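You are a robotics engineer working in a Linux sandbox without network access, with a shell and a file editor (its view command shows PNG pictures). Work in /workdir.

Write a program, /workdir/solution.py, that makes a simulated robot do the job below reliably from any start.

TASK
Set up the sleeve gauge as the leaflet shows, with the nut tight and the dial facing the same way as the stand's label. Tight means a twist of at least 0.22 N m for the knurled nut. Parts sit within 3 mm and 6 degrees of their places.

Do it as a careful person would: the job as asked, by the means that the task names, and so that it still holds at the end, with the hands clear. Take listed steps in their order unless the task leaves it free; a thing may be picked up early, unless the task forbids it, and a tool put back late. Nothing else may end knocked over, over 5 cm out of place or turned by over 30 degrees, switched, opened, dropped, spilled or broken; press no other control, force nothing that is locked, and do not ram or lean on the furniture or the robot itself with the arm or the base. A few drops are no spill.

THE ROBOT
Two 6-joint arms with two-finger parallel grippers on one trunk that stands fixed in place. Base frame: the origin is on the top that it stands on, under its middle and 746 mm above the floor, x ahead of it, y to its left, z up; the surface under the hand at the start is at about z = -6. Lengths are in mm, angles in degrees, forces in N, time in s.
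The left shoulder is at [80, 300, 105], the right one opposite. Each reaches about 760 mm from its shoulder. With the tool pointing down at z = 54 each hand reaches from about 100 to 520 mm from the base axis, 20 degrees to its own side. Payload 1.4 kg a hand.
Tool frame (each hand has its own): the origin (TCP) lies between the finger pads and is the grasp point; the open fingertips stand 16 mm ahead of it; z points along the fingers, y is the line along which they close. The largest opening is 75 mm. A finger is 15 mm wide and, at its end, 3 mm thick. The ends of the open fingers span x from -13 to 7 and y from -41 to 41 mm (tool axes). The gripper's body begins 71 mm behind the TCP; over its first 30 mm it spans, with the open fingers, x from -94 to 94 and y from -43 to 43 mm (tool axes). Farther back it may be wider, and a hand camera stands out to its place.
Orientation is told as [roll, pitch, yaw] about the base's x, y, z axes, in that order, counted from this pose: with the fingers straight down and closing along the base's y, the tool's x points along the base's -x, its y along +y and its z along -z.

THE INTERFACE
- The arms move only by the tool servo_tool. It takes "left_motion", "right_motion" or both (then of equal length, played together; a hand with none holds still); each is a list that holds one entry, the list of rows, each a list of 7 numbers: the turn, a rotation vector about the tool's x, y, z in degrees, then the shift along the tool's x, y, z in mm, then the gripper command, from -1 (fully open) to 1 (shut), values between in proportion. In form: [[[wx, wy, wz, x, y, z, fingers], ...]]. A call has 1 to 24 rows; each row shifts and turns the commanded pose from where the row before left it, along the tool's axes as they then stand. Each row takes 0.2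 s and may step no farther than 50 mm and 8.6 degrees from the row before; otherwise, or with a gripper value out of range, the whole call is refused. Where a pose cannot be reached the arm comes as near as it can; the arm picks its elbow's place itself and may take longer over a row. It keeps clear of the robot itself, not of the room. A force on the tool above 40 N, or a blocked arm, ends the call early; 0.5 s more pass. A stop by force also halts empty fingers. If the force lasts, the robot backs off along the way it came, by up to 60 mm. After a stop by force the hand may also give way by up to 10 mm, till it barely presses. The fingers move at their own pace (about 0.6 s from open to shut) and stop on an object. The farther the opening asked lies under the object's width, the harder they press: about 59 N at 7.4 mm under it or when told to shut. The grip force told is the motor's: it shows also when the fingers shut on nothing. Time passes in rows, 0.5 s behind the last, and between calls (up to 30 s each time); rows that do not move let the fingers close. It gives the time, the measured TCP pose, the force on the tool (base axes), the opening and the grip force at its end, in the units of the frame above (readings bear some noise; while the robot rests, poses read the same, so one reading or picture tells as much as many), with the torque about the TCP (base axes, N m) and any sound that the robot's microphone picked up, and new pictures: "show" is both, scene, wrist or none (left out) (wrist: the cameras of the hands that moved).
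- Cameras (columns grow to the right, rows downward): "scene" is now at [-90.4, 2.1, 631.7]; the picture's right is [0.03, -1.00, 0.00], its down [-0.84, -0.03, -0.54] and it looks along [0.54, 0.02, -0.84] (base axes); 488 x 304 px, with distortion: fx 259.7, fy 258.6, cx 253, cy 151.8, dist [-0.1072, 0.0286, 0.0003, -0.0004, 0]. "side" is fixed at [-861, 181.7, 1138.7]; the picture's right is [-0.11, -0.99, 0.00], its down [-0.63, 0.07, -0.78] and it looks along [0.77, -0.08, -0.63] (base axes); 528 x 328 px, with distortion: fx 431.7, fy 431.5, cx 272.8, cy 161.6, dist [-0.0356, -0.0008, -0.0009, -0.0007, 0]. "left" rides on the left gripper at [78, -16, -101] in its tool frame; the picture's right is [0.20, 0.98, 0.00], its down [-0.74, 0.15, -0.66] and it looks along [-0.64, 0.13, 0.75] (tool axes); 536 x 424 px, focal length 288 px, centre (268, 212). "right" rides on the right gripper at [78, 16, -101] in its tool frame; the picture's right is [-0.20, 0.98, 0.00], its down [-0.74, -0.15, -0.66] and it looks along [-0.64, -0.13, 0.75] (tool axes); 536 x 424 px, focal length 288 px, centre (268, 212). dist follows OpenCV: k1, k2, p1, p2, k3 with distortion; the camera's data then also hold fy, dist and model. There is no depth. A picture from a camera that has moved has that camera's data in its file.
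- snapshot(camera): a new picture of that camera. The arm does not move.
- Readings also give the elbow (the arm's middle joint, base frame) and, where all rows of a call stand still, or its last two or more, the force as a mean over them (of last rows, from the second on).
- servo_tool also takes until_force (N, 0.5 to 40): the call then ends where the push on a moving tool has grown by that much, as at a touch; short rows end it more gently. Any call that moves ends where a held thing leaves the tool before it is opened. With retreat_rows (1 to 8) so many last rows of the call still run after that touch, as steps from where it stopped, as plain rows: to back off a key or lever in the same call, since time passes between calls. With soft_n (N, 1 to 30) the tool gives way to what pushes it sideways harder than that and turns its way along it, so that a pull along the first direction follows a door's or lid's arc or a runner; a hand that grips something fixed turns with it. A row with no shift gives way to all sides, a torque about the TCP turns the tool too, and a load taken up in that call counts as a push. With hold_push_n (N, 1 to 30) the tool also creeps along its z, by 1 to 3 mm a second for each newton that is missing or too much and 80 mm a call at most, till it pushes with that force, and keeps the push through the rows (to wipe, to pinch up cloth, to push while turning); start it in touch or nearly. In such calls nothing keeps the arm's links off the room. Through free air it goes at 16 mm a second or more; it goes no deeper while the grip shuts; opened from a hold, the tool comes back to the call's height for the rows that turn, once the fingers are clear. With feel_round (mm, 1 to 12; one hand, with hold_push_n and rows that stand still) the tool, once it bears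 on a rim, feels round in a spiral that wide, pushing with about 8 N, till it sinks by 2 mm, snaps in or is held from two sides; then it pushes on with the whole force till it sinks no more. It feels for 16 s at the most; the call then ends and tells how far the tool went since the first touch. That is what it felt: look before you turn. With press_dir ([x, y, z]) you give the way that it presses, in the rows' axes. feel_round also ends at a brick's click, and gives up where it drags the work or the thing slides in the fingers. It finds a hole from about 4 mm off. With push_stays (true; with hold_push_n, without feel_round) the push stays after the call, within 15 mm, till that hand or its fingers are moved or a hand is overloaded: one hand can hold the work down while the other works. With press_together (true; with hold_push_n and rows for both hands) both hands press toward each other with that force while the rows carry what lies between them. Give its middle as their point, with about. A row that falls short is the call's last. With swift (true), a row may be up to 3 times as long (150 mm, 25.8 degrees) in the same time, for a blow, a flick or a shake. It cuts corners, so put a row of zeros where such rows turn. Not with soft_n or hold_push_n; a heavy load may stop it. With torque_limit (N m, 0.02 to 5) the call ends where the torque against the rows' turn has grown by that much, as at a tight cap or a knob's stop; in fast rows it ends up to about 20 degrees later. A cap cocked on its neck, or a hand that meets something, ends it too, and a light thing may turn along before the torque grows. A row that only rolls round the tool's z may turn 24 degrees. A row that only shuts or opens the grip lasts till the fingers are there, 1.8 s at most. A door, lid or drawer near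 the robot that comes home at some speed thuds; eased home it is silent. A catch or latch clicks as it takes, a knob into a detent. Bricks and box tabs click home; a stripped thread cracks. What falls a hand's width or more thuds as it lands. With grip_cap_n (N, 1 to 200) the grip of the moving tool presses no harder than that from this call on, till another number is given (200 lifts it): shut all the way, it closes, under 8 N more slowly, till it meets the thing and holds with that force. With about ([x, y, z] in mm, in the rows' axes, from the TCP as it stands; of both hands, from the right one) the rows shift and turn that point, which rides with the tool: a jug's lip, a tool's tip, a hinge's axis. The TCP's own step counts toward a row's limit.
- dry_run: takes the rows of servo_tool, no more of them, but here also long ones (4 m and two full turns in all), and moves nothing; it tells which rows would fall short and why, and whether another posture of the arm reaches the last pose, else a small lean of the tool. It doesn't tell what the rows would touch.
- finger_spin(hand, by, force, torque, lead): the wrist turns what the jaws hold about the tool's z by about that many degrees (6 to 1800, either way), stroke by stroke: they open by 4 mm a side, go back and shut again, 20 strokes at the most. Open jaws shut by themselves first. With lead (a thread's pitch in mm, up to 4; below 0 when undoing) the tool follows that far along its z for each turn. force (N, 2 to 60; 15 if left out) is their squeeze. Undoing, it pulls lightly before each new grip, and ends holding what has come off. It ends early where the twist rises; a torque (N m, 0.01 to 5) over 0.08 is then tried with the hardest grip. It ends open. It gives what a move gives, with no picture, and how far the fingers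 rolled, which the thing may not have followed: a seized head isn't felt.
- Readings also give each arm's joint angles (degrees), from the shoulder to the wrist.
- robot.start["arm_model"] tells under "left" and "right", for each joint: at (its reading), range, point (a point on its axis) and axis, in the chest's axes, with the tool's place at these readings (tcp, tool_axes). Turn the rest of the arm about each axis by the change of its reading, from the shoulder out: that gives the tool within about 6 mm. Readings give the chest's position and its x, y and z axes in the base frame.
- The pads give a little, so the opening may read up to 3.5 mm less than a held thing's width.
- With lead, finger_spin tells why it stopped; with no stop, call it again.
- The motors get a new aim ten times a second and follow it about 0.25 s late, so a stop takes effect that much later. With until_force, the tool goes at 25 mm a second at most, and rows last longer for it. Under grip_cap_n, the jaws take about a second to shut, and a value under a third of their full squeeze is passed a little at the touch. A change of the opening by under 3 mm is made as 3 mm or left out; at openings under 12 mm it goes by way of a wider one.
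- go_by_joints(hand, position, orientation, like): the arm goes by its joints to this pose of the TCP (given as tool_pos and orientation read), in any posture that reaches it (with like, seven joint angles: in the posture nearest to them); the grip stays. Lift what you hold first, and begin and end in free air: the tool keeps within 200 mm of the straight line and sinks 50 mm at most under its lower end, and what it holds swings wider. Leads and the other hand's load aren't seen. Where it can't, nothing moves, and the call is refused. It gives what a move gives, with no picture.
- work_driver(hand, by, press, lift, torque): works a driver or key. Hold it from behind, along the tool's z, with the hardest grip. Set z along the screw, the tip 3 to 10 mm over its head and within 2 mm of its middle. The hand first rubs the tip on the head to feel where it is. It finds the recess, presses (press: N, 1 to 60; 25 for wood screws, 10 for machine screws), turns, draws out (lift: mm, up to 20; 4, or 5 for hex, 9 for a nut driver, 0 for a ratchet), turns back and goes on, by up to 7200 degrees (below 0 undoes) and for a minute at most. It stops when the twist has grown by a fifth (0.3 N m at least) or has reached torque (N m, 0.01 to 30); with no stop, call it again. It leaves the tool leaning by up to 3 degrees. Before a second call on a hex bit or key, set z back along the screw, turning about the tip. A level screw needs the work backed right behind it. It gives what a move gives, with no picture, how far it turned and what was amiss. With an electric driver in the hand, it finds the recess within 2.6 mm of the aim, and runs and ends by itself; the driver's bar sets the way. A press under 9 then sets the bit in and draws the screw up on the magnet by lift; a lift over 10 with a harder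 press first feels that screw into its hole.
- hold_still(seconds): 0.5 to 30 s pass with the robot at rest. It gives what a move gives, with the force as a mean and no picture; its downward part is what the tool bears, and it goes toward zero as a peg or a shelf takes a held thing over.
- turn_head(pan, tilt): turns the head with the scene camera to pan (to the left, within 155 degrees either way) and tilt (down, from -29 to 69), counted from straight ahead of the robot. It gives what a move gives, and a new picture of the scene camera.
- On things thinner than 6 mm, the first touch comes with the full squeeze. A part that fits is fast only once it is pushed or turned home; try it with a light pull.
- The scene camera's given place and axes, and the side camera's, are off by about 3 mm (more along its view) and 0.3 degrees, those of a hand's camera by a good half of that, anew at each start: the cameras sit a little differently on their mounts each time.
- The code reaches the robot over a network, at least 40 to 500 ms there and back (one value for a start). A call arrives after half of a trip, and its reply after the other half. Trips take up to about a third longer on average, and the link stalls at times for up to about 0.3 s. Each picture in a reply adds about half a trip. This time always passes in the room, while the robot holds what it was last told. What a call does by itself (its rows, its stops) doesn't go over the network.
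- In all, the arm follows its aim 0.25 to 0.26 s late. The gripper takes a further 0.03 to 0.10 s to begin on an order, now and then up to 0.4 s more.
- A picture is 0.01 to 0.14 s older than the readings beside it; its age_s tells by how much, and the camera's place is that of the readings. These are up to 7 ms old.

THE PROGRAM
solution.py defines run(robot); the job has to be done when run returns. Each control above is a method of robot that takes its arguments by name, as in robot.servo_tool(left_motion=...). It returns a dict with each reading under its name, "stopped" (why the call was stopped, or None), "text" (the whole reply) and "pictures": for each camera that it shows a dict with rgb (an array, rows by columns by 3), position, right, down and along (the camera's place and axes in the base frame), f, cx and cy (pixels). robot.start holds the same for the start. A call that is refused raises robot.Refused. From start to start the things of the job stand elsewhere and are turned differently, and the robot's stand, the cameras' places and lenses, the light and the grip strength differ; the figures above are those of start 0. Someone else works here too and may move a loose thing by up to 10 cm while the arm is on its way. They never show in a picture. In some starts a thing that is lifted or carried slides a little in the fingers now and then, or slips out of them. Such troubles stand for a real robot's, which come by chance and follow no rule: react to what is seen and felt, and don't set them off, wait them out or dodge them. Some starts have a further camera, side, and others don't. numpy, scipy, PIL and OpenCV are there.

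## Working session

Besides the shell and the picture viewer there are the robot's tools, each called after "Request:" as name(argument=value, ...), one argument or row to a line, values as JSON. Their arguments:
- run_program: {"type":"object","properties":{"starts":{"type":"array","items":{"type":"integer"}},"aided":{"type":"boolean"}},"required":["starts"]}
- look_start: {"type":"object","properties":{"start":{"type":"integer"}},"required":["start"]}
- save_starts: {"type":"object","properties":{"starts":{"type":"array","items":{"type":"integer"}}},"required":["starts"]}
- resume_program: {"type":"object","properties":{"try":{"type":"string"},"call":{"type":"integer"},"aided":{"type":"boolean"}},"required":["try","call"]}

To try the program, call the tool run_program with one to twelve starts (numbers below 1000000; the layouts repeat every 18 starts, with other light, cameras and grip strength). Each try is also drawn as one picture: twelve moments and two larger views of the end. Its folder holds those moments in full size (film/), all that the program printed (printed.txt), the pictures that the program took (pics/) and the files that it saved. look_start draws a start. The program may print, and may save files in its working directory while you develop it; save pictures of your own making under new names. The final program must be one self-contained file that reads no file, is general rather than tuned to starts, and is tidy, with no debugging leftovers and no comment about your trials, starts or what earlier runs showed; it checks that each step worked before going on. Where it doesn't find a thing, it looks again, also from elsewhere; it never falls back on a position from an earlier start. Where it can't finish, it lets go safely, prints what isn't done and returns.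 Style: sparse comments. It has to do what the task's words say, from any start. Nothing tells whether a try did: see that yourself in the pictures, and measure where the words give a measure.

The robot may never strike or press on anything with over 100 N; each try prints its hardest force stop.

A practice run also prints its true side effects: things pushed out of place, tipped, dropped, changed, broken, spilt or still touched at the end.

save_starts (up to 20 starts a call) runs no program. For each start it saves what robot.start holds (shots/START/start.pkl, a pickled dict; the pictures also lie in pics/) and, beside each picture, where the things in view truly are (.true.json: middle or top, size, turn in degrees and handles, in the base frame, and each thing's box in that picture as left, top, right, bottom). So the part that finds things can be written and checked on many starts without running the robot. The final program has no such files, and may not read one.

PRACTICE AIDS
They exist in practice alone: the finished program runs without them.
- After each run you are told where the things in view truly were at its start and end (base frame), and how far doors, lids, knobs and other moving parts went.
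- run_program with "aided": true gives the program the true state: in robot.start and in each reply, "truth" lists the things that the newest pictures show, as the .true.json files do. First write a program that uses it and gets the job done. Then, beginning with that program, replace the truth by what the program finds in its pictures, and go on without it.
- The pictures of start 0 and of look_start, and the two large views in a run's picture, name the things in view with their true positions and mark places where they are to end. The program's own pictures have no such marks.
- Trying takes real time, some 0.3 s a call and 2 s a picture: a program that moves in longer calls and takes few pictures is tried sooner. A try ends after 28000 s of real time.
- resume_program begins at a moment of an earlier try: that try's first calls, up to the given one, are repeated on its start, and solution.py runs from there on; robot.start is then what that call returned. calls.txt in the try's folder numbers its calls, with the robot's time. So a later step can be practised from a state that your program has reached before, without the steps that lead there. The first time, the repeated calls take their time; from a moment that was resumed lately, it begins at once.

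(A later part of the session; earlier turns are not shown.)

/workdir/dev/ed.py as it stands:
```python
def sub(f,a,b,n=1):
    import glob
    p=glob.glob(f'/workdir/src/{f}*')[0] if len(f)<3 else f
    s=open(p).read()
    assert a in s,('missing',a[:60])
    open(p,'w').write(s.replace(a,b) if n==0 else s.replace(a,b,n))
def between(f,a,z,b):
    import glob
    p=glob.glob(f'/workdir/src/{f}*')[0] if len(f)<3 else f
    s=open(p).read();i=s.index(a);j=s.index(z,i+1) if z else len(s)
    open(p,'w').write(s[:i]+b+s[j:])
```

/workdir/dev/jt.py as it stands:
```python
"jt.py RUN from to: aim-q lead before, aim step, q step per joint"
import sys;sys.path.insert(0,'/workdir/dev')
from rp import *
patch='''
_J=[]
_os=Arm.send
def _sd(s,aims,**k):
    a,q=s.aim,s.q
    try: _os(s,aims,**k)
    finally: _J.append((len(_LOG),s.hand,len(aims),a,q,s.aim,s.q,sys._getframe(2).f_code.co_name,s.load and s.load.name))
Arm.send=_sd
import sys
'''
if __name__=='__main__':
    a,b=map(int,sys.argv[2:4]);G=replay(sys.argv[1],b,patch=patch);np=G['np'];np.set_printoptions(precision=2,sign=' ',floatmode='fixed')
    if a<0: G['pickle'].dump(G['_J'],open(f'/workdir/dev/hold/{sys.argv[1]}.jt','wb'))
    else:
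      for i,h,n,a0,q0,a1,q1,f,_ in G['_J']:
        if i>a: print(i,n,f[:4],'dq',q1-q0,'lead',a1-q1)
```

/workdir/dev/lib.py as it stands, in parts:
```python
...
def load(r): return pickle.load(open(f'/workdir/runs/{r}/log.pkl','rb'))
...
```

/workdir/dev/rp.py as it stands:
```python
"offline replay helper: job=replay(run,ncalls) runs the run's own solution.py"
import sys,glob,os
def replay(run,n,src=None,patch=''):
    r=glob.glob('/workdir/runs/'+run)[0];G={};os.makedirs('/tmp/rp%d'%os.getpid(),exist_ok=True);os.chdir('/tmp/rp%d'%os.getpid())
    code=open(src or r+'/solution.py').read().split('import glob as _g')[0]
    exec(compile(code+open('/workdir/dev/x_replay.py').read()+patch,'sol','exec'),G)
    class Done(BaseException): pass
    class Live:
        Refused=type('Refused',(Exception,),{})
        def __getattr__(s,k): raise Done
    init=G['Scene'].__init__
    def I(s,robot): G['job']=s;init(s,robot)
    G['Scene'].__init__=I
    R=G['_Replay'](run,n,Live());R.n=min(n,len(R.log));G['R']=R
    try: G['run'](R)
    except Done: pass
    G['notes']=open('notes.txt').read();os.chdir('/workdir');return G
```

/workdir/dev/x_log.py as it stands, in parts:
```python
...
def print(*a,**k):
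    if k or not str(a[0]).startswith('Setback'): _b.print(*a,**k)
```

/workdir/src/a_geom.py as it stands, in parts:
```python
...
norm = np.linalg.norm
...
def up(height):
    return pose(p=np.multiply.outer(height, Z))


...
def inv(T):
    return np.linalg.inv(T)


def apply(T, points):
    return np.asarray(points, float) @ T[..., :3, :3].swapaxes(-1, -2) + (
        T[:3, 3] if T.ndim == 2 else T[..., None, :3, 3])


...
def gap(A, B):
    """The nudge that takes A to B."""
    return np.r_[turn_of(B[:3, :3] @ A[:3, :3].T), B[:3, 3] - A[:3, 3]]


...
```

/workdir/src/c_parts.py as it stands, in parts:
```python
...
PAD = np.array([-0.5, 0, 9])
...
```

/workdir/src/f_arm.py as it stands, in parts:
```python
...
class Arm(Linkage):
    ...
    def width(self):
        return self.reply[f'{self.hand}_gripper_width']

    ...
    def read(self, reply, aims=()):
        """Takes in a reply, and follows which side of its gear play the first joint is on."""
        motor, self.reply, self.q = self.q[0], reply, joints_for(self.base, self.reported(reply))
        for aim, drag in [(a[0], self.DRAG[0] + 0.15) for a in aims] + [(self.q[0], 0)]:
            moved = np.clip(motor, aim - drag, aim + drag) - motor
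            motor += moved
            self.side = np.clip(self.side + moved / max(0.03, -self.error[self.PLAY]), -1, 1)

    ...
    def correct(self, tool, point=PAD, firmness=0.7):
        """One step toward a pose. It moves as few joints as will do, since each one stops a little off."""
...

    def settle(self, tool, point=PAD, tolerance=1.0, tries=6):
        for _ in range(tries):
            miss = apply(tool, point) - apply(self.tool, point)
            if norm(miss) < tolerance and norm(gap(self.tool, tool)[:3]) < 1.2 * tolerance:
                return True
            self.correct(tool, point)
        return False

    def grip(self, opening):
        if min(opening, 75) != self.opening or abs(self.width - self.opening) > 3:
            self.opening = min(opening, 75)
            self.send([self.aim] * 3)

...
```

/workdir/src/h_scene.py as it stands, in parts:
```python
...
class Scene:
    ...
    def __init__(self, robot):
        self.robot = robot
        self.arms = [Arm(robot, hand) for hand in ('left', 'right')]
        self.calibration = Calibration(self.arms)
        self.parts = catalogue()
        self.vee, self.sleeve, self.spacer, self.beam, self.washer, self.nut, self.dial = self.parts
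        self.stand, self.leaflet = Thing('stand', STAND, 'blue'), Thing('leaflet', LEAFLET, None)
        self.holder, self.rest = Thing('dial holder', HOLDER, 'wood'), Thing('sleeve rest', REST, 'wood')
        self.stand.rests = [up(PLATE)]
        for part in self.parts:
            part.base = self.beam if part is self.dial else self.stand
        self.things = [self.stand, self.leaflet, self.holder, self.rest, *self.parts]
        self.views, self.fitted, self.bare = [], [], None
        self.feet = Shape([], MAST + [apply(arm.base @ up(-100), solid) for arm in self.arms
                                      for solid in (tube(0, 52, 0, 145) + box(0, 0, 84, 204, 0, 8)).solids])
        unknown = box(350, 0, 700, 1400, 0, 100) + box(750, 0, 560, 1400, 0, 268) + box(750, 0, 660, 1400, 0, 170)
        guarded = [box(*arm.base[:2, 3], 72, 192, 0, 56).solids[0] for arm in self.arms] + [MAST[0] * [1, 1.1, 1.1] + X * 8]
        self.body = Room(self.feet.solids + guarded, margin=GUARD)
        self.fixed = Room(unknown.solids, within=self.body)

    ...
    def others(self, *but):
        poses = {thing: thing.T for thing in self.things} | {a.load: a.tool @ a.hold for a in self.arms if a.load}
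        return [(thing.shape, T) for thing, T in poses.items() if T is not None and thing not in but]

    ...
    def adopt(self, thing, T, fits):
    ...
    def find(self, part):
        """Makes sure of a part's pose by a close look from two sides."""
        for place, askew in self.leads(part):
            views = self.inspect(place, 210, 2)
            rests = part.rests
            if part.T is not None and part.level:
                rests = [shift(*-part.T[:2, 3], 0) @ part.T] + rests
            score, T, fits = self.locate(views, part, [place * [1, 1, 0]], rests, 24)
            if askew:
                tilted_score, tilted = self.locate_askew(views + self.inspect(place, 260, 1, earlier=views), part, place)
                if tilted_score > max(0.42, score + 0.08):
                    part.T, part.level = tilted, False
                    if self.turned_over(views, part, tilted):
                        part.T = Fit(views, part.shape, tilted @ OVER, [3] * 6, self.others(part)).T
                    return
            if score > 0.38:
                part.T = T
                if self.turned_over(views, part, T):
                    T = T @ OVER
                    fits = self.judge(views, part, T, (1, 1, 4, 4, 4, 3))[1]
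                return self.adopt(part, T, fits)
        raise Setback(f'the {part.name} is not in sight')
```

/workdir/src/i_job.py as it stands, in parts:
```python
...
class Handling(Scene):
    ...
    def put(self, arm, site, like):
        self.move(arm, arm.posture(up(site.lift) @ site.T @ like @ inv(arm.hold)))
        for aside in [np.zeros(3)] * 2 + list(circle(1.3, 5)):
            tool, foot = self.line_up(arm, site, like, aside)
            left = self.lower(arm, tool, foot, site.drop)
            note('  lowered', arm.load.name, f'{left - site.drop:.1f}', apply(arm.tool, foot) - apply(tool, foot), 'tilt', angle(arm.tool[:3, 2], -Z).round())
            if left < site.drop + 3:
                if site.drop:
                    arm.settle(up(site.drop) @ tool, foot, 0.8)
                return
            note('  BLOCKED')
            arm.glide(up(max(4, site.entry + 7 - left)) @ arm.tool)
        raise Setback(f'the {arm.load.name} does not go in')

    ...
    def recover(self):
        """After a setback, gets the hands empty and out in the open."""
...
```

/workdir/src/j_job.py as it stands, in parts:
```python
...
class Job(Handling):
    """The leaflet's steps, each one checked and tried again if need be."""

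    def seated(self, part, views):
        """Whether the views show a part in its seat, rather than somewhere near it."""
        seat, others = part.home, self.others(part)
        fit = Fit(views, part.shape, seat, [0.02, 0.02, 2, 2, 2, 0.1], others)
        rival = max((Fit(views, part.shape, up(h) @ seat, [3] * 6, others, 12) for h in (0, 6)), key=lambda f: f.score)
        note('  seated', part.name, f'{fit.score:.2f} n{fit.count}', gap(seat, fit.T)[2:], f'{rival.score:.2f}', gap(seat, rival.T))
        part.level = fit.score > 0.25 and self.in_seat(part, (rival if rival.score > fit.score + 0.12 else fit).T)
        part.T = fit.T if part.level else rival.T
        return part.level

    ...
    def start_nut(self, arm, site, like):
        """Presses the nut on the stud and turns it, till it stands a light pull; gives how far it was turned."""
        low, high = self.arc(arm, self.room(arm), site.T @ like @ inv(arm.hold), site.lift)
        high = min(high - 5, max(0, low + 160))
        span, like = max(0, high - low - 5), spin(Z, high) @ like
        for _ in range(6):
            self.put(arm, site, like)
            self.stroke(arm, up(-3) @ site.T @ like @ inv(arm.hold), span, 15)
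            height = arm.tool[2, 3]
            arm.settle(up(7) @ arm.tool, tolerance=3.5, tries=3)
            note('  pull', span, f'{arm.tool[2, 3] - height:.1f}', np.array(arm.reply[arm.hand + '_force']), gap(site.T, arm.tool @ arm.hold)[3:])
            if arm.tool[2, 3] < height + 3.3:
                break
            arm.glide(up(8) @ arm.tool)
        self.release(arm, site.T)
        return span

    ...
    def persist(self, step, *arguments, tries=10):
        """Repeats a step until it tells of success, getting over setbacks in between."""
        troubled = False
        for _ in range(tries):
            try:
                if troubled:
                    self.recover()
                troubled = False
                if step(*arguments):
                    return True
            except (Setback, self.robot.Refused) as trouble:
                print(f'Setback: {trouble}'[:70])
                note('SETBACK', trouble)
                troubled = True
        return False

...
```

```bash
cd /workdir && dev/n 027_start52 | sed -n '/== sle/,/== spa/p' | grep -v "sight stand" | cut -c1-120 | head -16; echo; dev/n 027_start25 | sed -n '/== was/,/== nut/p' | grep -v "sight stand"| cut -c1-120; dev/n 027_start49 | sed -n '/== dial/,$p' | grep -v "sight \|off\|hold"| cut -c1-120;  dev/n 027_start49 | grep ==
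```

```text
[203/38] == sleeve
[210/40] plan sleeve left grasp 36 site 1 cost 5.2 pick 0.4 put 0.7
[218/41] sight sleeve 0.68 n174 [0 -0.2 -0.4 0.8 -2.1 -1.4] 
[220/42] sight sleeve 0.68 n188 [0 0 -0.3 0.3 -2.1 0.2] 
[227/42] grasp miss [0.8 0.5 0.3 2 -0.5 0.5] tilt 12.0
[228/42] width 23.0
[233/43] hold sleeve 0.56 n140 [0 -0.6 0 0.3 0.1 -1.]
[233/43] off [0.9 0.8 0.4 0.1 3.5 12.5]
[239/44] hold sleeve 0.48 n144 [0 0 -0.1 0.4 -0.1 -0.8]
[239/44] off [0.5 -0.4 0.1 -0.4 -0.6 4.4]
[247/44] lowered sleeve 0.6 [-0.2 0.2 3.6] tilt 11.0
[257/46] seated sleeve 0.44 n321 [-0.2 -2.5 0 -0.2] 0.50 [2.1 -0.7 0 -2.5 0.2 -0.]
[262/48] seated sleeve 0.45 n290 [-0.3 -2.7 0.2 -0.2] 0.52 [-8.3 1.4 -0.1 -2.7 0.3 -0.2]
[272/51] askew sleeve [323.6 56.5 57.] [-1 0.2 -0.] 0.4432741320644075 (np.float64(0.5044880093219682), np.float64(0.504
[272/51] plan sleeve left grasp 35 site 1 cost 5.9 pick 1.3 put 0.6
[280/52] sight sleeve 0.50 n176 [0 0.1 0.1 1.3 -0.5 -2.7] 

[343/54] == washer
[350/56] plan washer right grasp 6 site 1 cost 5.4 pick 0.4 put 1.0
[358/57] sight washer 0.63 n115 [0 0 0 -0.7 0.7 0.2] 
[360/58] sight washer 0.67 n119 [0 0 0 -0.8 0.7 0.4] 
[367/58] grasp miss [0.2 -1.2 0.1 3.9 -0.4 0.7] tilt 13.0
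[368/58] width 30.8
[373/59] hold washer 0.70 n96 [0.1 0 0 -0.6 0 -0.2]
[373/59] off [-0.1 -0.9 -0.6 0.8 -3 13.8]
[380/60] hold washer 0.70 n94 [0.1 0 0 -0.1 0 0.2]
[380/60] off [0.7 -0.4 -0.2 1 1.5 3.8]
[386/60] lowered washer 13.7 [1.1 1.5 15.7] tilt 14.0
[386/60] BLOCKED
[388/61] hold washer 0.61 n93 [0.1 0.5 0 -0.2 0 0.2]
[388/61] off [0.3 0 0.3 -0.3 -0.4 -4.4]
[392/62] hold washer 0.70 n94 [0.1 0.4 0 -0.1 -0.1 0.2]
[392/62] off [0.2 0.1 0 0.2 0.1 3.6]
[401/62] lowered washer -0.2 [-0.2 -0.4 1.8] tilt 13.0
[411/64] seated washer 0.66 n151 [0.1 0 -0.3 0.] 0.63 [3.6 1.9 3.1 -0.1 -0.5 0.7]
[411/64] == nut
[715/85] == dial
[720/87] seated gauge arm 0.66 n474 [-0.2 -0.2 0.4 0.1] 0.69 [0.6 -4.8 -0.2 0.1 0.3 1.]
[782/104] askew dial [175.9 -57.3 25.4] [0.9 -0.4 0.] 0.4680132554085425 (np.float64(0.5223394889360388), np.float64(0.5
[789/106] votes dial [0 0 1.8 1.]
[789/106] plan dial right grasp 192 site 232 cost 14.8 pick 1.1 put 1.8
[804/108] grasp miss [-0.6 0.1 0 -0.5 -0.1 0.8] tilt 26.0
[805/108] width 17.5
[831/110] lowered dial -0.1 [-1 -0.6 -0.1] tilt 39.0
[854/114] votes dial [0 0 2 1.7]
[854/114] plan dial left grasp 197 site 1 cost 4.8 pick 0.3 put 0.4
[867/116] grasp miss [0 0.2 0.1 0.1 0.1 0.1] tilt 9.0
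[868/116] width 17.5
[892/118] lowered dial -0.5 [-0.4 0.9 -0.5] tilt 8.0
[901/120] seated dial 0.40 n402 [-0.2 -1.2 -1.2 -0.1] 0.44 [1.3 0.3 0.3 -1 -0.3 -2.2]
[907/122] votes dial [0 0 2 2.]
[912/122] cpu 114
[75/20] == vee block
[125/28] == sleeve
[231/50] == spacer
[316/58] == gauge arm
[384/68] == washer
[438/76] == nut
[715/85] == dial
```

```bash
cd /workdir && cat > dev/st.py <<'EOF'
import sys,glob,re,numpy as np
for p in sys.argv[1:]:
    G=[];O=[];N=[];B=0;L=0
    for r in glob.glob(f'/workdir/runs/{p}*'):
        prev=0;k=0
        for l in open(r+'/notes.txt'):
            m=re.match(r'\[(\d+)/',l)
            if not m or '~' in l: continue
            n=int(m[1]);v=re.findall(r'\[([-\d. ]+)\]',l)
            if 'grasp miss' in l: G.append(np.linalg.norm(np.array(v[0].split(),float)[3:]));N.append(n-prev)
            if ' off ' in l:
                k+=1
                if k==2: O.append(np.linalg.norm(np.array(v[0].split(),float)[3:5]))
            if 'lowered' in l: k=0;L+=1
            B+='BLOCKED' in l;prev=n
    print(p,'miss',np.percentile(G,[50,80,95,100]).round(1),'calls',np.mean(N).round(1),'off2',np.percentile(O,[50,80,95]).round(1),'blocked',B,'of',L)
EOF
python dev/st.py 024 025 026 027;  OMP_NUM_THREADS=1 python dev/jt.py 027_start25 359 367
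```

```text
024 miss [0.8 1.  2.7 3.3] calls 4.1 off2 [1.  1.7 3.1] blocked 1 of 53
025 miss [0.7 0.9 1.7 3.7] calls 4.1 off2 [1.  1.3 2.2] blocked 3 of 53
026 miss [0.8 0.9 1.2 1.9] calls 4.2 off2 [0.9 1.6 3. ] blocked 2 of 48
027 miss [0.8 1.2 2.9 4. ] calls 4.4 off2 [0.9 1.6 2. ] blocked 1 of 51
360 1 __in dq [-0.02  0.11 -0.16  0.13  0.06  0.01] lead [ 0.47  0.07 -0.41  0.22 -0.74  0.21]
361 4 trai dq [ 0.13 -0.08  5.18 -5.21 -0.36 -0.13] lead [ 0.32  1.44 -0.19  0.06 -0.40 -0.43]
362 2 corr dq [-0.02  0.97 -0.05  0.15  0.41  0.01] lead [ 0.18  0.88 -0.13  0.47  0.40 -0.45]
363 4 corr dq [-0.10 -0.07  0.14  0.48 -0.08  0.04] lead [ 0.26 -0.95 -0.27  0.40 -0.45 -0.49]
364 3 corr dq [-0.00 -0.09 -0.18 -0.52 -0.12  0.38] lead [ 0.16 -1.39 -0.09 -0.76 -0.19 -0.06]
365 2 corr dq [-0.11 -0.51  0.16  0.06  0.08 -0.35] lead [ 0.27 -1.11 -0.25  0.47 -0.27 -0.69]
366 2 corr dq [ 0.03 -0.21  0.49  0.22 -0.00  0.02] lead [ 0.13 -0.36 -0.74  0.60 -0.27 -0.59]
367 3 corr dq [-0.01 -0.05 -0.05 -1.21 -0.08  0.05] lead [ 0.14 -0.31 -0.47 -0.11 -0.19 -0.62]
367 3 take dq [ 0.00  0.00  0.00  0.00  0.00  0.00] lead [ 0.14 -0.31 -0.47 -0.11 -0.19 -0.62]
```

```bash
cd /workdir && cat > /tmp/e.py <<'EOF'
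import sys;sys.path.insert(0,'dev')
from ed import *
between('f',"    def settle(","    def grip(",'''    def settle(self, tool, point=PAD, tolerance=1.0, tries=12):
        """Corrects till the pose is near enough, and grows less choosy as it goes."""
        for k in range(tries):
            miss = max(norm(apply(tool, point) - apply(self.tool, point)), norm(gap(self.tool, tool)[:3]) / 1.2)
            if miss < tolerance * max(1, (k + 1) / 5):
                return
            self.correct(tool, point)

''')
sub('j',"up(7) @ arm.tool, tolerance=3.5","up(9) @ arm.tool, tolerance=3.5")
sub('j',"height + 3.3:","height + 4.4:")
sub('j','''            return
        for part in self.parts:
            note''','''            return
        for part in self.parts:
            if part.T is None:
                self.persist(self.find, part, tries=1)
        for part in self.parts:
            note''')
sub('h',"""[3] * 6, self.others(part)).T
                    return
""","""[3] * 6, self.others(part)).T
                    return True
""")
sub('h',"                return self.adopt(part, T, fits)\n","                self.adopt(part, T, fits)\n                return True\n")
sub('j','''        troubled = False
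        for _ in range(tries):
            try:
                if troubled:
                    self.recover()
                troubled = False
''','''        for _ in range(tries):
            try:
                if self.troubled:
                    self.recover()
                self.troubled = False
''')
sub('j',"                troubled = True","                self.troubled = True")
sub('j','''if need be."""
''','''if need be."""

    troubled = False
''')
EOF
python /tmp/e.py; dev/b && python -c "import solution"; rm -f notes.txt
```

```text
(no output)
```

Request:
run_program(
  starts=[36,37,38,39,40,41],
  aided=true,
)

```text
start 36: the program ran to its end; ended at 1207 s after 857 calls; force stops 0; side effects: none; picture: runs/028_start36/film.png
truly, at the start (base frame, mm): vee block middle [450.0, 109.0, 7.0], turned 19.0 degrees; test sleeve middle [322.0, 353.0, 21.0], turned -45.0 degrees; brass spacer middle [315.0, 273.0, 19.0], turned -175.0 degrees; gauge arm middle [178.0, -161.0, -2.0], turned 176.0 degrees; thick washer middle [454.0, -256.0, 17.0], turned -74.0 degrees; dial gauge middle [592.0, -152.0, 1.0], turned 57.0 degrees; knurled nut middle [201.0, 28.0, 1.0], turned -16.0 degrees; sleeve rest middle [322.0, 353.0, 3.0], turned -45.0 degrees; dial holder middle [443.0, -218.0, 7.0], turned -74.0 degrees; leaflet middle [633.0, 154.0, 125.0], turned -75.0 degrees
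truly, at the end (base frame, mm): vee block middle [294.0, 110.0, 29.0], turned 100.0 degrees; test sleeve middle [295.0, 110.0, 47.0], turned -80.0 degrees; brass spacer middle [308.0, 37.0, 41.0], turned -71.0 degrees; gauge arm middle [305.0, 49.0, 75.0], turned -80.0 degrees; thick washer middle [307.0, 37.0, 84.0], turned 74.0 degrees; dial gauge middle [295.0, 111.0, 104.0], turned -80.0 degrees; knurled nut middle [307.0, 37.0, 96.0], turned 61.0 degrees; sleeve rest middle [321.0, 354.0, 3.0], turned -45.0 degrees; dial holder middle [443.0, -218.0, 7.0], turned -74.0 degrees
The gauge is set up.

start 37: the program ran to its end; ended at 1247 s after 847 calls; force stops 0; side effects: none; picture: runs/028_start37/film.png
truly, at the start (base frame, mm): vee block middle [151.0, -7.0, 5.0], turned 123.0 degrees; test sleeve middle [260.0, 383.0, 19.0], turned -95.0 degrees; brass spacer middle [280.0, 213.0, 18.0], turned -66.0 degrees; gauge arm middle [144.0, -155.0, -4.0], turned 109.0 degrees; thick washer middle [355.0, -251.0, 15.0], turned -95.0 degrees; dial gauge middle [426.0, 20.0, -1.0], turned 89.0 degrees; knurled nut middle [432.0, 141.0, -1.0], turned 36.0 degrees; dial holder middle [358.0, -211.0, 5.0], turned -95.0 degrees; sleeve rest middle [260.0, 383.0, 1.0], turned -95.0 degrees; leaflet middle [622.0, 92.0, 123.0], turned -89.0 degrees
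truly, at the end (base frame, mm): vee block middle [248.0, 114.0, 27.0], turned 99.0 degrees; test sleeve middle [250.0, 114.0, 45.0], turned -81.0 degrees; brass spacer middle [260.0, 40.0, 40.0], turned -99.0 degrees; gauge arm middle [258.0, 52.0, 73.0], turned -81.0 degrees; thick washer middle [261.0, 41.0, 82.0], turned -91.0 degrees; dial gauge middle [249.0, 114.0, 102.0], turned -81.0 degrees; knurled nut middle [260.0, 40.0, 94.0], turned 51.0 degrees; sleeve rest middle [260.0, 383.0, 1.0], turned -95.0 degrees; dial holder middle [357.0, -211.0, 5.0], turned -96.0 degrees
The gauge is set up.

start 38: the program ran to its end; ended at 1297 s after 790 calls; force stops 0; side effects: none; picture: runs/028_start38/film.png
truly, at the start (base frame, mm): vee block middle [275.0, 216.0, 6.0], turned 164.0 degrees; test sleeve middle [373.0, 306.0, 20.0], turned -113.0 degrees; brass spacer middle [188.0, 154.0, 19.0], turned 86.0 degrees; gauge arm middle [259.0, -311.0, -3.0], turned -35.0 degrees; thick washer middle [446.0, -147.0, 16.0], turned -55.0 degrees; dial gauge middle [109.0, 84.0, 0.0], turned 123.0 degrees; knurled nut middle [392.0, 120.0, 0.0], turned 49.0 degrees; sleeve rest middle [373.0, 306.0, 2.0], turned -113.0 degrees; dial holder middle [423.0, -114.0, 6.0], turned -55.0 degrees; leaflet middle [642.0, 121.0, 124.0], turned -73.0 degrees
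truly, at the end (base frame, mm): vee block middle [272.0, 80.0, 28.0], turned -76.0 degrees; test sleeve middle [271.0, 80.0, 46.0], turned -76.0 degrees; brass spacer middle [288.0, 7.0, 41.0], turned 50.0 degrees; gauge arm middle [286.0, 19.0, 74.0], turned -77.0 degrees; thick washer middle [289.0, 7.0, 83.0], turned 84.0 degrees; dial gauge middle [271.0, 80.0, 103.0], turned -76.0 degrees; knurled nut middle [289.0, 7.0, 95.0], turned 77.0 degrees; sleeve rest middle [372.0, 305.0, 2.0], turned -113.0 degrees; dial holder middle [423.0, -114.0, 6.0], turned -55.0 degrees
The gauge is set up.

start 39: the program ran to its end; ended at 1074 s after 788 calls; force stops 0; side effects: none; picture: runs/028_start39/film.png
truly, at the start (base frame, mm): vee block middle [533.0, 299.0, 10.0], turned -2.0 degrees; test sleeve middle [346.0, 218.0, 24.0], turned -136.0 degrees; brass spacer middle [467.0, -49.0, 22.0], turned 49.0 degrees; gauge arm middle [229.0, -332.0, 1.0], turned 17.0 degrees; thick washer middle [375.0, -241.0, 20.0], turned -108.0 degrees; dial gauge middle [427.0, 69.0, 4.0], turned -148.0 degrees; knurled nut middle [179.0, 127.0, 4.0], turned -15.0 degrees; sleeve rest middle [346.0, 218.0, 6.0], turned -136.0 degrees; dial holder middle [387.0, -203.0, 10.0], turned -108.0 degrees; leaflet middle [619.0, -142.0, 127.0], turned -109.0 degrees
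truly, at the end (base frame, mm): vee block middle [303.0, 41.0, 32.0], turned -102.0 degrees; test sleeve middle [303.0, 41.0, 49.0], turned -102.0 degrees; brass spacer middle [287.0, -33.0, 44.0], turned 54.0 degrees; gauge arm middle [289.0, -21.0, 78.0], turned -102.0 degrees; thick washer middle [287.0, -32.0, 87.0], turned -80.0 degrees; dial gauge middle [303.0, 40.0, 107.0], turned -102.0 degrees; knurled nut middle [287.0, -33.0, 99.0], turned 8.0 degrees; sleeve rest middle [346.0, 218.0, 6.0], turned -136.0 degrees; dial holder middle [387.0, -203.0, 10.0], turned -108.0 degrees
The gauge is set up.

start 40: the program ran to its end; ended at 1560 s after 931 calls; force stops 0; side effects: none; picture: runs/028_start40/film.png
truly, at the start (base frame, mm): vee block middle [307.0, 212.0, 14.0], turned 96.0 degrees; test sleeve middle [205.0, 177.0, 28.0], turned -86.0 degrees; brass spacer middle [354.0, 22.0, 27.0], turned -65.0 degrees; gauge arm middle [111.0, -89.0, 5.0], turned -91.0 degrees; thick washer middle [459.0, -284.0, 24.0], turned -90.0 degrees; dial gauge middle [272.0, -189.0, 8.0], turned 62.0 degrees; knurled nut middle [315.0, -313.0, 8.0], turned -142.0 degrees; dial holder middle [459.0, -244.0, 14.0], turned -90.0 degrees; sleeve rest middle [205.0, 177.0, 10.0], turned -86.0 degrees; leaflet middle [543.0, 157.0, 132.0], turned -61.0 degrees
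truly, at the end (base frame, mm): vee block middle [232.0, 23.0, 36.0], turned 103.0 degrees; test sleeve middle [232.0, 23.0, 54.0], turned 103.0 degrees; brass spacer middle [248.0, -50.0, 49.0], turned -72.0 degrees; gauge arm middle [245.0, -37.0, 82.0], turned -78.0 degrees; thick washer middle [249.0, -50.0, 91.0], turned 64.0 degrees; dial gauge middle [232.0, 24.0, 111.0], turned -77.0 degrees; knurled nut middle [248.0, -49.0, 103.0], turned -55.0 degrees; sleeve rest middle [205.0, 178.0, 10.0], turned -86.0 degrees; dial holder middle [459.0, -244.0, 14.0], turned -90.0 degrees; leaflet middle [543.0, 157.0, 132.0], turned -61.0 degrees
The gauge is set up.

start 41: the program ran to its end; ended at 1273 s after 844 calls; force stops 0; side effects: none; picture: runs/028_start41/film.png
truly, at the start (base frame, mm): vee block middle [509.0, 55.0, 9.0], turned -145.0 degrees; test sleeve middle [286.0, 381.0, 23.0], turned -119.0 degrees; brass spacer middle [444.0, -33.0, 22.0], turned 93.0 degrees; gauge arm middle [286.0, -200.0, 0.0], turned -20.0 degrees; thick washer middle [506.0, -244.0, 19.0], turned -91.0 degrees; dial gauge middle [407.0, 186.0, 3.0], turned 155.0 degrees; knurled nut middle [386.0, -105.0, 3.0], turned 131.0 degrees; sleeve rest middle [286.0, 381.0, 5.0], turned -119.0 degrees; dial holder middle [506.0, -204.0, 9.0], turned -91.0 degrees; leaflet middle [671.0, -18.0, 127.0], turned -85.0 degrees
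truly, at the end (base frame, mm): vee block middle [320.0, 97.0, 31.0], turned -87.0 degrees; test sleeve middle [321.0, 97.0, 49.0], turned -87.0 degrees; brass spacer middle [324.0, 22.0, 44.0], turned 136.0 degrees; gauge arm middle [324.0, 35.0, 77.0], turned -87.0 degrees; thick washer middle [325.0, 22.0, 86.0], turned -56.0 degrees; dial gauge middle [320.0, 97.0, 106.0], turned -86.0 degrees; knurled nut middle [325.0, 22.0, 98.0], turned 180.0 degrees; sleeve rest middle [286.0, 380.0, 5.0], turned -119.0 degrees; dial holder middle [506.0, -204.0, 9.0], turned -91.0 degrees
The gauge is set up.
```

```bash
cd /workdir && dev/s 028; python dev/st.py 028
```

```text
36  |vee:L |sle:L |spa:L!42!aRb |gau:R |was:R |nut:L(180,t6.0) |dia:RsL [857/97] cpu79
37  |vee:L |sle:L |spa:L |gau:RsL |was:R |nut:L(180,t12.0) |dia:LsL [847/95] cpu76
38  |vee:L |sle:L |spa:L |gau:R |was:R |nut:L(180,t12.0) |dia:LsL [790/90] cpu71
39  |vee:L |sle:L |spa:R |gau:RsR |was:R |nut:R(180,t12.0) |dia:R [788/90] cpu69
40  |vee:L!26!aL |sle:L |spa:Rbb~b |gau:R |was:R |nut:R(180,t6.0) |dia:RsL [931/101] cpu102
41  |vee:L!26!aL |sle:L |spa:R |gau:L |was:R |nut:R(180,t6.0) |dia:LsL!89!aL [844/99] cpu146
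36 [203/42] left slip;36 [513/78] pull 150 1.7;37 [512/76] pull 155 1.1;38 [468/71] pull 150 1.3;39 [499/76] pull 155 2.2;40 [112/26] left slip;40 [613/82] pull 155 1.8;41 [111/26] left slip;41 [492/76] pull 100 0.5;41 [769/89] left slip;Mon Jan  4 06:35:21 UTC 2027
028 miss [0.7 0.9 1.2 1.9] calls 4.2 off2 [0.5 1.  1.3] blocked 4 of 53
```

```bash
cd /workdir && dev/n 028_start40 | sed -n '/== spa/,/== gau/p' | cut -c1-110 | head -32; cat > dev/sl.py <<'EOF'
import pickle,glob,numpy as np,re,sys
R=[]
for r in sorted(sum((glob.glob(f'/workdir/runs/{p}*') for p in sys.argv[1:]),[])):
    L,_,_=pickle.load(open(r+'/log.pkl','rb'));t={}
    for c in L:
        for x in c[2].get('truth',[]): t[x['name']]=x
    a=np.radians(t['gauge arm']['yaw']+90);u=np.array([np.cos(a),np.sin(a)])
    N=open(r+'/notes.txt').read();m=[np.array(re.findall(f'seated {n} \\S+ \\S+ \\[(.*?)\\]',N)[-1].split(),float)[1:3]@u for n in('sleeve','vee block')]
    R.append(((np.array(t['test sleeve']['centre'])-t['vee block']['centre'])[:2]@u,m[0]-m[1],m[0],m[1]))
R=np.array(R);print('true s-v, meas s-v, s, v',R.mean(0).round(2),R.std(0).round(2),abs(R).max(0).round(1),'err',(R[:,0]-R[:,1]).std().round(2))
EOF
python dev/sl.py 024 025 026 027 028
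```

```text
[219/43] == spacer
[226/45] plan spacer right grasp 6 site 1 cost 5.0 pick 0.2 put 0.9
[238/46] sight spacer 0.73 n166 [0 -0.2 0.3 -0.5 -1.3 1.] 
[240/47] sight spacer 0.70 n182 [0 -0.2 -0.3 -0.5 -0.1 0.8] 
[242/47] grasp miss [-0.5 0.1 0.2 0 0.1 -0.3] tilt 12.0
[243/47] width 32.5
[248/48] hold spacer 0.63 n138 [-0.1 0.5 0.1 1 -0.1 -0.8]
[248/48] sight stand 0.66 n516 [0 -0.1 0 1.2 0.4 0.2] 
[248/48] off [-0.9 1.4 0 0.4 0.9 -2.3]
[257/49] hold spacer 0.62 n133 [-0.3 0.2 0.1 0.6 0 -0.8]
[257/49] sight stand 0.64 n526 [0 -0.1 -0.1 1.4 0.1 0.1] 
[257/49] off [0.1 0.4 0 0.3 0.3 3.9]
[299/49] lowered spacer 3.6 [0.5 0.2 3.6] tilt 12.0
[299/49] BLOCKED
[301/50] hold spacer 0.65 n139 [-0.1 -0.3 0 2.1 0.3 1.9]
[301/50] sight stand 0.65 n515 [0 0 0 0.4 0 -0.1] 
[301/50] off [0.8 -0.1 0 2.2 1.9 -4.9]
[307/51] hold spacer 0.65 n139 [0 -0.2 -0.1 0 0.1 0.3]
[307/51] sight stand 0.64 n522 [0.1 0 0.1 0 0.7 0.1] 
[307/51] off [0.7 0.1 0.1 0.5 -0.6 3.4]
[342/51] lowered spacer 5.8 [-0.8 -1.4 5.8] tilt 11.0
[342/51] BLOCKED
[344/52] hold spacer 0.47 n143 [-0.4 2.5 0.1 1.1 0.3 -0.3] SLID 0.65 [-0.3 -0.4 0.3 0.5 -0.1 5.3]
[344/52] sight stand 0.66 n529 [0 0 0.1 -0.6 0.7 -0.2] 
[344/52] off [0.4 -0.3 0 0.3 2.6 -6.7]
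[352/53] hold spacer 0.64 n151 [0.1 -0.5 -0.1 -0.1 0 0.3]
[352/53] sight stand 0.63 n516 [0 -0.1 0 0.7 -0.4 0.2] 
[352/53] off [0.1 -0.3 -0.2 -1.1 0.7 4.2]
[367/53] lowered spacer 67.3 [1 1.7 67.3] tilt 12.0
[367/53] BLOCKED
[369/54] hold spacer 0.66 n149 [0.1 0.1 -0.1 -0.1 0 0.2]
[369/54] sight stand 0.65 n501 [-0.1 -0.1 -0.1 1 -0.6 -0.2] 
true s-v, meas s-v, s, v [0.35 0.02 0.06 0.04] [0.78 0.72 0.67 0.32] [2.  1.7 1.4 0.6] err 0.48
```

```bash
cd /workdir && python - <<'EOF'
import pickle,numpy as np
L,st,_=pickle.load(open('/workdir/runs/028_start40/log.pkl','rb'))
o=[]
for i in list(range(246,302,4))+list(range(302,346,4))+[-20]:
    t=[t for t in L[i][2].get('truth',[]) if 'spacer' in t['name']]
    if t: o.append(f"{i}:{t[0]['centre'][2]:.0f}/{L[i][2]['right_tool_pos'][2]-t[0]['centre'][2]:.0f}")
print(*o)
EOF
```

```text
246:136/22 250:138/22 254:136/22 258:134/22 262:134/23 266:126/22 270:113/25 274:102/26 278:92/26 282:80/26 286:71/26 290:62/26 294:53/25 298:49/26 302:135/26 306:136/26 310:123/31 314:112/31 318:101/30 322:93/31 326:83/30 330:72/30 334:62/31 338:51/30 342:130/30 -20:49/179
```

```bash
cd /workdir && grep -H "SLID" runs/02[1-8]*/notes.txt | sed 's/  */ /g; s/runs.//; s/.notes.txt//; s/ n[0-9]* \[[^]]*\]//' | cut -c1-100 | head -20; python - <<'EOF'
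import pickle,numpy as np,glob,re
for r in sorted(glob.glob('/workdir/runs/02[4-8]*')):
    N=open(r+'/notes.txt').read();L,_,_=pickle.load(open(r+'/log.pkl','rb'));o=[]
    for m in re.finditer(r'plan (.*?) (left|right) (?:(?!plan ).)*?\[(\d+)/\d+\] +width.*?\[(\d+)/\d+\] +(?:lowered|SETB)',N,re.S):
        n,h,a,b=m[1],m[2],int(m[3]),int(m[4]);d=[]
        for i in range(a-1,b):
            t=[t for t in L[i][2].get('truth',[]) if n.split()[-1] in t['name'] and 'rest' not in t['name'] and 'hold' not in t['name']]
            if t and h+'_tool_pos' in L[i][2]:
                from scipy.spatial.transform import Rotation as R
                d.append((i-a,R.from_euler('xyz',L[i][2][h+'_orientation'],degrees=True).inv().apply(np.array(t[0]['centre'])-L[i][2][h+'_tool_pos']),np.array(L[i][2][h+'_tool_pos'])))
        for x,y in zip(d,d[1:]):
            if abs(y[1]-x[1])[2]>2.6 and np.linalg.norm(y[2]-x[2])<20: o.append(f'{n[:3]}@{y[0]}:{(y[1]-x[1])[2]:.0f}')
    if o: print(r[14:],*o)
EOF
```

```text
022_start11:[418/83] hold washer 0.49 SLID 0.57 [ 1.1 -2.2 -0.1 1.3 -0.3 -2.3]
022_start11:[499/95] hold nut 0.62 SLID 0.68 [-0. 1.6 -0. -4.6 0.4 1.9]
023_start11:[208/41] hold spacer 0.50 SLID 0.61 [ 0.7 7.7 -0.7 0.8 -0.1 6.5]
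023_start11:[237/44] hold spacer 0.58 SLID 0.70 [-0.4 -6.4 0.4 0.6 -0.2 -2.1]
023_start11:[401/69] hold nut 0.62 SLID 0.69 [ 0.1 0.9 -0. -3.7 0.3 3.9]
023_start15:[381/67] hold nut 0.58 SLID 0.64 [ 0.1 1.9 -0. -2.1 0.7 2.7]
023_start16:[225/44] hold spacer 0.32 SLID 0.38 [-0.4 -2.5 -0.1 2.6 -0.5 -4.6]
024_start12:[191/40] hold sleeve 0.56 SLID 0.64 [ 0. -1.9 0.2 -2.7 0.3 3.2]
025_start18:[474/77] hold nut 0.48 SLID 0.57 [-0.8 -8.9 0. -1.1 0.1 0.1]
028_start40:[344/52] hold spacer 0.47 SLID 0.65 [-0.3 -0.4 0.3 0.5 -0.1 5.3]
026_start29 gau@14:-3
027_start47 gau@21:3 gau@23:-3
028_start40 spa@24:-3
```

```bash
cd /workdir && cat > /tmp/e.py <<'EOF'
import sys;sys.path.insert(0,'dev')
from ed import *
sub('i',"if left < site.drop + 3:","if left < site.drop + np.clip(site.entry / 3, 3, 9):")
EOF
python /tmp/e.py; dev/b && python -c "import solution"; rm -f notes.txt
```

```text
(no output)
```

Request:
run_program(
  starts=[42,43,44,45,46,50],
  aided=true,
)

```text
start 42: the program ran to its end; ended at 1067 s after 753 calls; force stops 0; side effects: none; picture: runs/029_start42/film.png
truly, at the start (base frame, mm): vee block middle [263.0, 185.0, 11.0], turned 1.0 degrees; test sleeve middle [421.0, 267.0, 25.0], turned -113.0 degrees; brass spacer middle [395.0, 139.0, 24.0], turned 1.0 degrees; gauge arm middle [447.0, -100.0, 2.0], turned -58.0 degrees; thick washer middle [354.0, -257.0, 21.0], turned -81.0 degrees; dial gauge middle [114.0, 69.0, 5.0], turned 27.0 degrees; knurled nut middle [161.0, -20.0, 5.0], turned 86.0 degrees; sleeve rest middle [421.0, 267.0, 7.0], turned -113.0 degrees; dial holder middle [347.0, -217.0, 11.0], turned -81.0 degrees; leaflet middle [646.0, -9.0, 129.0], turned -69.0 degrees
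truly, at the end (base frame, mm): vee block middle [279.0, 62.0, 33.0], turned 102.0 degrees; test sleeve middle [278.0, 62.0, 51.0], turned -78.0 degrees; brass spacer middle [294.0, -11.0, 46.0], turned -39.0 degrees; gauge arm middle [291.0, 1.0, 79.0], turned -79.0 degrees; thick washer middle [293.0, -11.0, 88.0], turned -80.0 degrees; dial gauge middle [279.0, 62.0, 108.0], turned -79.0 degrees; knurled nut middle [293.0, -11.0, 100.0], turned 156.0 degrees; dial holder middle [347.0, -217.0, 11.0], turned -81.0 degrees; sleeve rest middle [421.0, 267.0, 7.0], turned -113.0 degrees
The gauge is set up.

start 43: the program ran to its end; ended at 543 s after 341 calls; force stops 0; side effects: none; picture: runs/029_start43/film.png
truly, at the start (base frame, mm): vee block middle [493.0, 218.0, 12.0], turned 98.0 degrees; test sleeve middle [409.0, 381.0, 26.0], turned -67.0 degrees; brass spacer middle [479.0, -89.0, 25.0], turned -10.0 degrees; gauge arm middle [212.0, -171.0, 3.0], turned 63.0 degrees; thick washer middle [289.0, -247.0, 22.0], turned -115.0 degrees; dial gauge middle [77.0, -138.0, 6.0], turned -81.0 degrees; knurled nut middle [407.0, -155.0, 6.0], turned 62.0 degrees; sleeve rest middle [409.0, 381.0, 8.0], turned -67.0 degrees; dial holder middle [306.0, -210.0, 12.0], turned -115.0 degrees; leaflet middle [661.0, -61.0, 130.0], turned -108.0 degrees
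truly, at the end (base frame, mm): vee block middle [331.0, 121.0, 34.0], turned 76.0 degrees; test sleeve middle [331.0, 121.0, 52.0], turned -104.0 degrees; brass spacer middle [438.0, -8.0, 14.0], turned 75.0 degrees; gauge arm middle [212.0, -171.0, 3.0], turned 63.0 degrees; thick washer middle [289.0, -247.0, 22.0], turned -115.0 degrees; dial gauge middle [77.0, -138.0, 6.0], turned -81.0 degrees; knurled nut middle [407.0, -155.0, 6.0], turned 62.0 degrees; dial holder middle [306.0, -210.0, 12.0], turned -115.0 degrees; sleeve rest middle [409.0, 381.0, 8.0], turned -67.0 degrees
Not done: spacer, gauge arm, washer, nut, dial

start 44: the program ran to its end; ended at 1359 s after 931 calls; force stops 0; side effects: none; picture: runs/029_start44/film.png
truly, at the start (base frame, mm): vee block middle [123.0, 172.0, 8.0], turned 137.0 degrees; test sleeve middle [197.0, 337.0, 22.0], turned -112.0 degrees; brass spacer middle [322.0, 205.0, 21.0], turned 82.0 degrees; gauge arm middle [188.0, -125.0, -1.0], turned -62.0 degrees; thick washer middle [475.0, -200.0, 18.0], turned -60.0 degrees; dial gauge middle [289.0, -193.0, 2.0], turned -123.0 degrees; knurled nut middle [167.0, 6.0, 2.0], turned 68.0 degrees; dial holder middle [455.0, -166.0, 8.0], turned -60.0 degrees; sleeve rest middle [197.0, 337.0, 4.0], turned -112.0 degrees; leaflet middle [600.0, 135.0, 126.0], turned -68.0 degrees
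truly, at the end (base frame, mm): vee block middle [287.0, 101.0, 30.0], turned 103.0 degrees; test sleeve middle [286.0, 101.0, 48.0], turned -77.0 degrees; brass spacer middle [304.0, 28.0, 43.0], turned 69.0 degrees; gauge arm middle [301.0, 40.0, 76.0], turned -77.0 degrees; thick washer middle [304.0, 28.0, 85.0], turned 25.0 degrees; dial gauge middle [288.0, 101.0, 105.0], turned -77.0 degrees; knurled nut middle [304.0, 28.0, 97.0], turned 126.0 degrees; sleeve rest middle [196.0, 335.0, 4.0], turned -113.0 degrees; dial holder middle [455.0, -166.0, 8.0], turned -60.0 degrees
The gauge is set up.

start 45: the program ran to its end; ended at 1328 s after 959 calls; force stops 0; side effects: none; picture: runs/029_start45/film.png
truly, at the start (base frame, mm): vee block middle [468.0, 293.0, 12.0], turned -178.0 degrees; test sleeve middle [310.0, 213.0, 25.0], turned -85.0 degrees; brass spacer middle [215.0, 87.0, 24.0], turned 109.0 degrees; gauge arm middle [250.0, -194.0, 3.0], turned -101.0 degrees; thick washer middle [402.0, -336.0, 22.0], turned -88.0 degrees; dial gauge middle [504.0, -88.0, 6.0], turned 94.0 degrees; knurled nut middle [475.0, 46.0, 6.0], turned 112.0 degrees; dial holder middle [400.0, -296.0, 12.0], turned -88.0 degrees; sleeve rest middle [310.0, 213.0, 8.0], turned -85.0 degrees; leaflet middle [704.0, 26.0, 129.0], turned -76.0 degrees
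truly, at the end (base frame, mm): vee block middle [326.0, 35.0, 34.0], turned -78.0 degrees; test sleeve middle [326.0, 35.0, 51.0], turned -78.0 degrees; brass spacer middle [341.0, -38.0, 46.0], turned 118.0 degrees; gauge arm middle [339.0, -25.0, 80.0], turned -79.0 degrees; thick washer middle [341.0, -38.0, 88.0], turned 14.0 degrees; dial gauge middle [326.0, 36.0, 109.0], turned -78.0 degrees; knurled nut middle [341.0, -38.0, 100.0], turned 126.0 degrees; sleeve rest middle [310.0, 213.0, 8.0], turned -85.0 degrees; dial holder middle [400.0, -296.0, 12.0], turned -88.0 degrees
The gauge is set up.

start 46: the program ran to its end; ended at 1391 s after 987 calls; force stops 0; side effects: none; picture: runs/029_start46/film.png
truly, at the start (base frame, mm): vee block middle [443.0, 160.0, 13.0], turned 61.0 degrees; test sleeve middle [219.0, 170.0, 26.0], turned -79.0 degrees; brass spacer middle [439.0, 16.0, 25.0], turned -148.0 degrees; gauge arm middle [126.0, 24.0, 4.0], turned -64.0 degrees; thick washer middle [525.0, -270.0, 23.0], turned -83.0 degrees; dial gauge middle [359.0, -189.0, 7.0], turned -60.0 degrees; knurled nut middle [334.0, 137.0, 7.0], turned 21.0 degrees; dial holder middle [520.0, -230.0, 13.0], turned -83.0 degrees; sleeve rest middle [219.0, 170.0, 9.0], turned -79.0 degrees; leaflet middle [668.0, 18.0, 130.0], turned -80.0 degrees
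truly, at the end (base frame, mm): vee block middle [302.0, 49.0, 35.0], turned 95.0 degrees; test sleeve middle [303.0, 49.0, 52.0], turned -85.0 degrees; brass spacer middle [309.0, -26.0, 47.0], turned 80.0 degrees; gauge arm middle [308.0, -13.0, 81.0], turned -85.0 degrees; thick washer middle [310.0, -26.0, 89.0], turned 31.0 degrees; dial gauge middle [304.0, 49.0, 110.0], turned -85.0 degrees; knurled nut middle [309.0, -26.0, 101.0], turned 79.0 degrees; sleeve rest middle [219.0, 169.0, 9.0], turned -79.0 degrees; dial holder middle [520.0, -230.0, 13.0], turned -83.0 degrees
The gauge is set up.

start 50: the program ran to its end; ended at 1313 s after 848 calls; force stops 0; side effects: none; picture: runs/029_start50/film.png
truly, at the start (base frame, mm): vee block middle [202.0, -180.0, 14.0], turned -15.0 degrees; test sleeve middle [545.0, 90.0, 28.0], turned -75.0 degrees; brass spacer middle [287.0, 39.0, 27.0], turned -87.0 degrees; gauge arm middle [254.0, -422.0, 5.0], turned -14.0 degrees; thick washer middle [469.0, -391.0, 24.0], turned -74.0 degrees; dial gauge middle [98.0, -163.0, 8.0], turned -142.0 degrees; knurled nut middle [419.0, -204.0, 8.0], turned -74.0 degrees; sleeve rest middle [545.0, 90.0, 10.0], turned -75.0 degrees; dial holder middle [458.0, -353.0, 14.0], turned -74.0 degrees
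truly, at the end (base frame, mm): vee block middle [324.0, -111.0, 36.0], turned -101.0 degrees; test sleeve middle [325.0, -111.0, 54.0], turned -101.0 degrees; brass spacer middle [310.0, -184.0, 49.0], turned -90.0 degrees; gauge arm middle [313.0, -172.0, 82.0], turned -102.0 degrees; thick washer middle [310.0, -185.0, 91.0], turned 38.0 degrees; dial gauge middle [326.0, -111.0, 111.0], turned -100.0 degrees; knurled nut middle [310.0, -184.0, 103.0], turned -66.0 degrees; dial holder middle [458.0, -353.0, 14.0], turned -74.0 degrees
The gauge is set up.
```

```bash
cd /workdir && dev/s 029; python dev/st.py 029
```

```text
42  |vee:L |sle:L |spa:L |gau:R |was:R |nut:L(175,t6.0) |dia:L [753/84] cpu68
43  |vee:L |sle:L |spa:R!42!a!51!!53!!55!!57!!59!!61!!63!!65!!67! [341/67] cpu85
44  |vee:R |sle:L |spa:L |gau:L |was:R |nut:L(155,t12.0) |dia:aLsL [931/118] cpu127
45  |vee:L |sle:L |spa:R |gau:R |was:R |nut:L(155,t18.0) |dia:RsLbbbb [959/112] cpu78
46  |vee:L |sle:L |spa:L!42!aL |gau:R!63!aR |was:R |nut:L(155,t18.0) |dia:RsLbbbb [987/115] cpu147
50  |vee:R |sle:L |spa:R |gau:R |was:R |nut:R(180,t6.0) |dia:RsL [848/105] cpu80
42 [462/71] pull 140 1.8;43 [227/42] right slip;43 [262/51] spacer cannot be taken where it lies;43 [271/53] spacer cannot be taken where it lies;43 [280/55] spacer cannot be taken where it lies;43 [289/57] spacer cannot be taken where it lies;43 [298/59] spacer cannot be taken where it lies;43 [307/61] spacer cannot be taken where it lies;43 [316/63] spacer cannot be taken where it lies;43 [325/65] spacer cannot be taken where it lies;43 [334/67] spacer cannot be taken where it lies;44 [473/71] pull 120 0.9;45 [486/85] pull 95 2.1;46 [215/42] left slip;46 [362/63] right slip;46 [549/88] pull 115 1.5;50 [513/87] pull 155 1.3;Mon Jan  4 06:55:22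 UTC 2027
029 miss [0.8 0.9 1.1 1.5] calls 3.5 off2 [0.6 0.8 1.4] blocked 8 of 49
```

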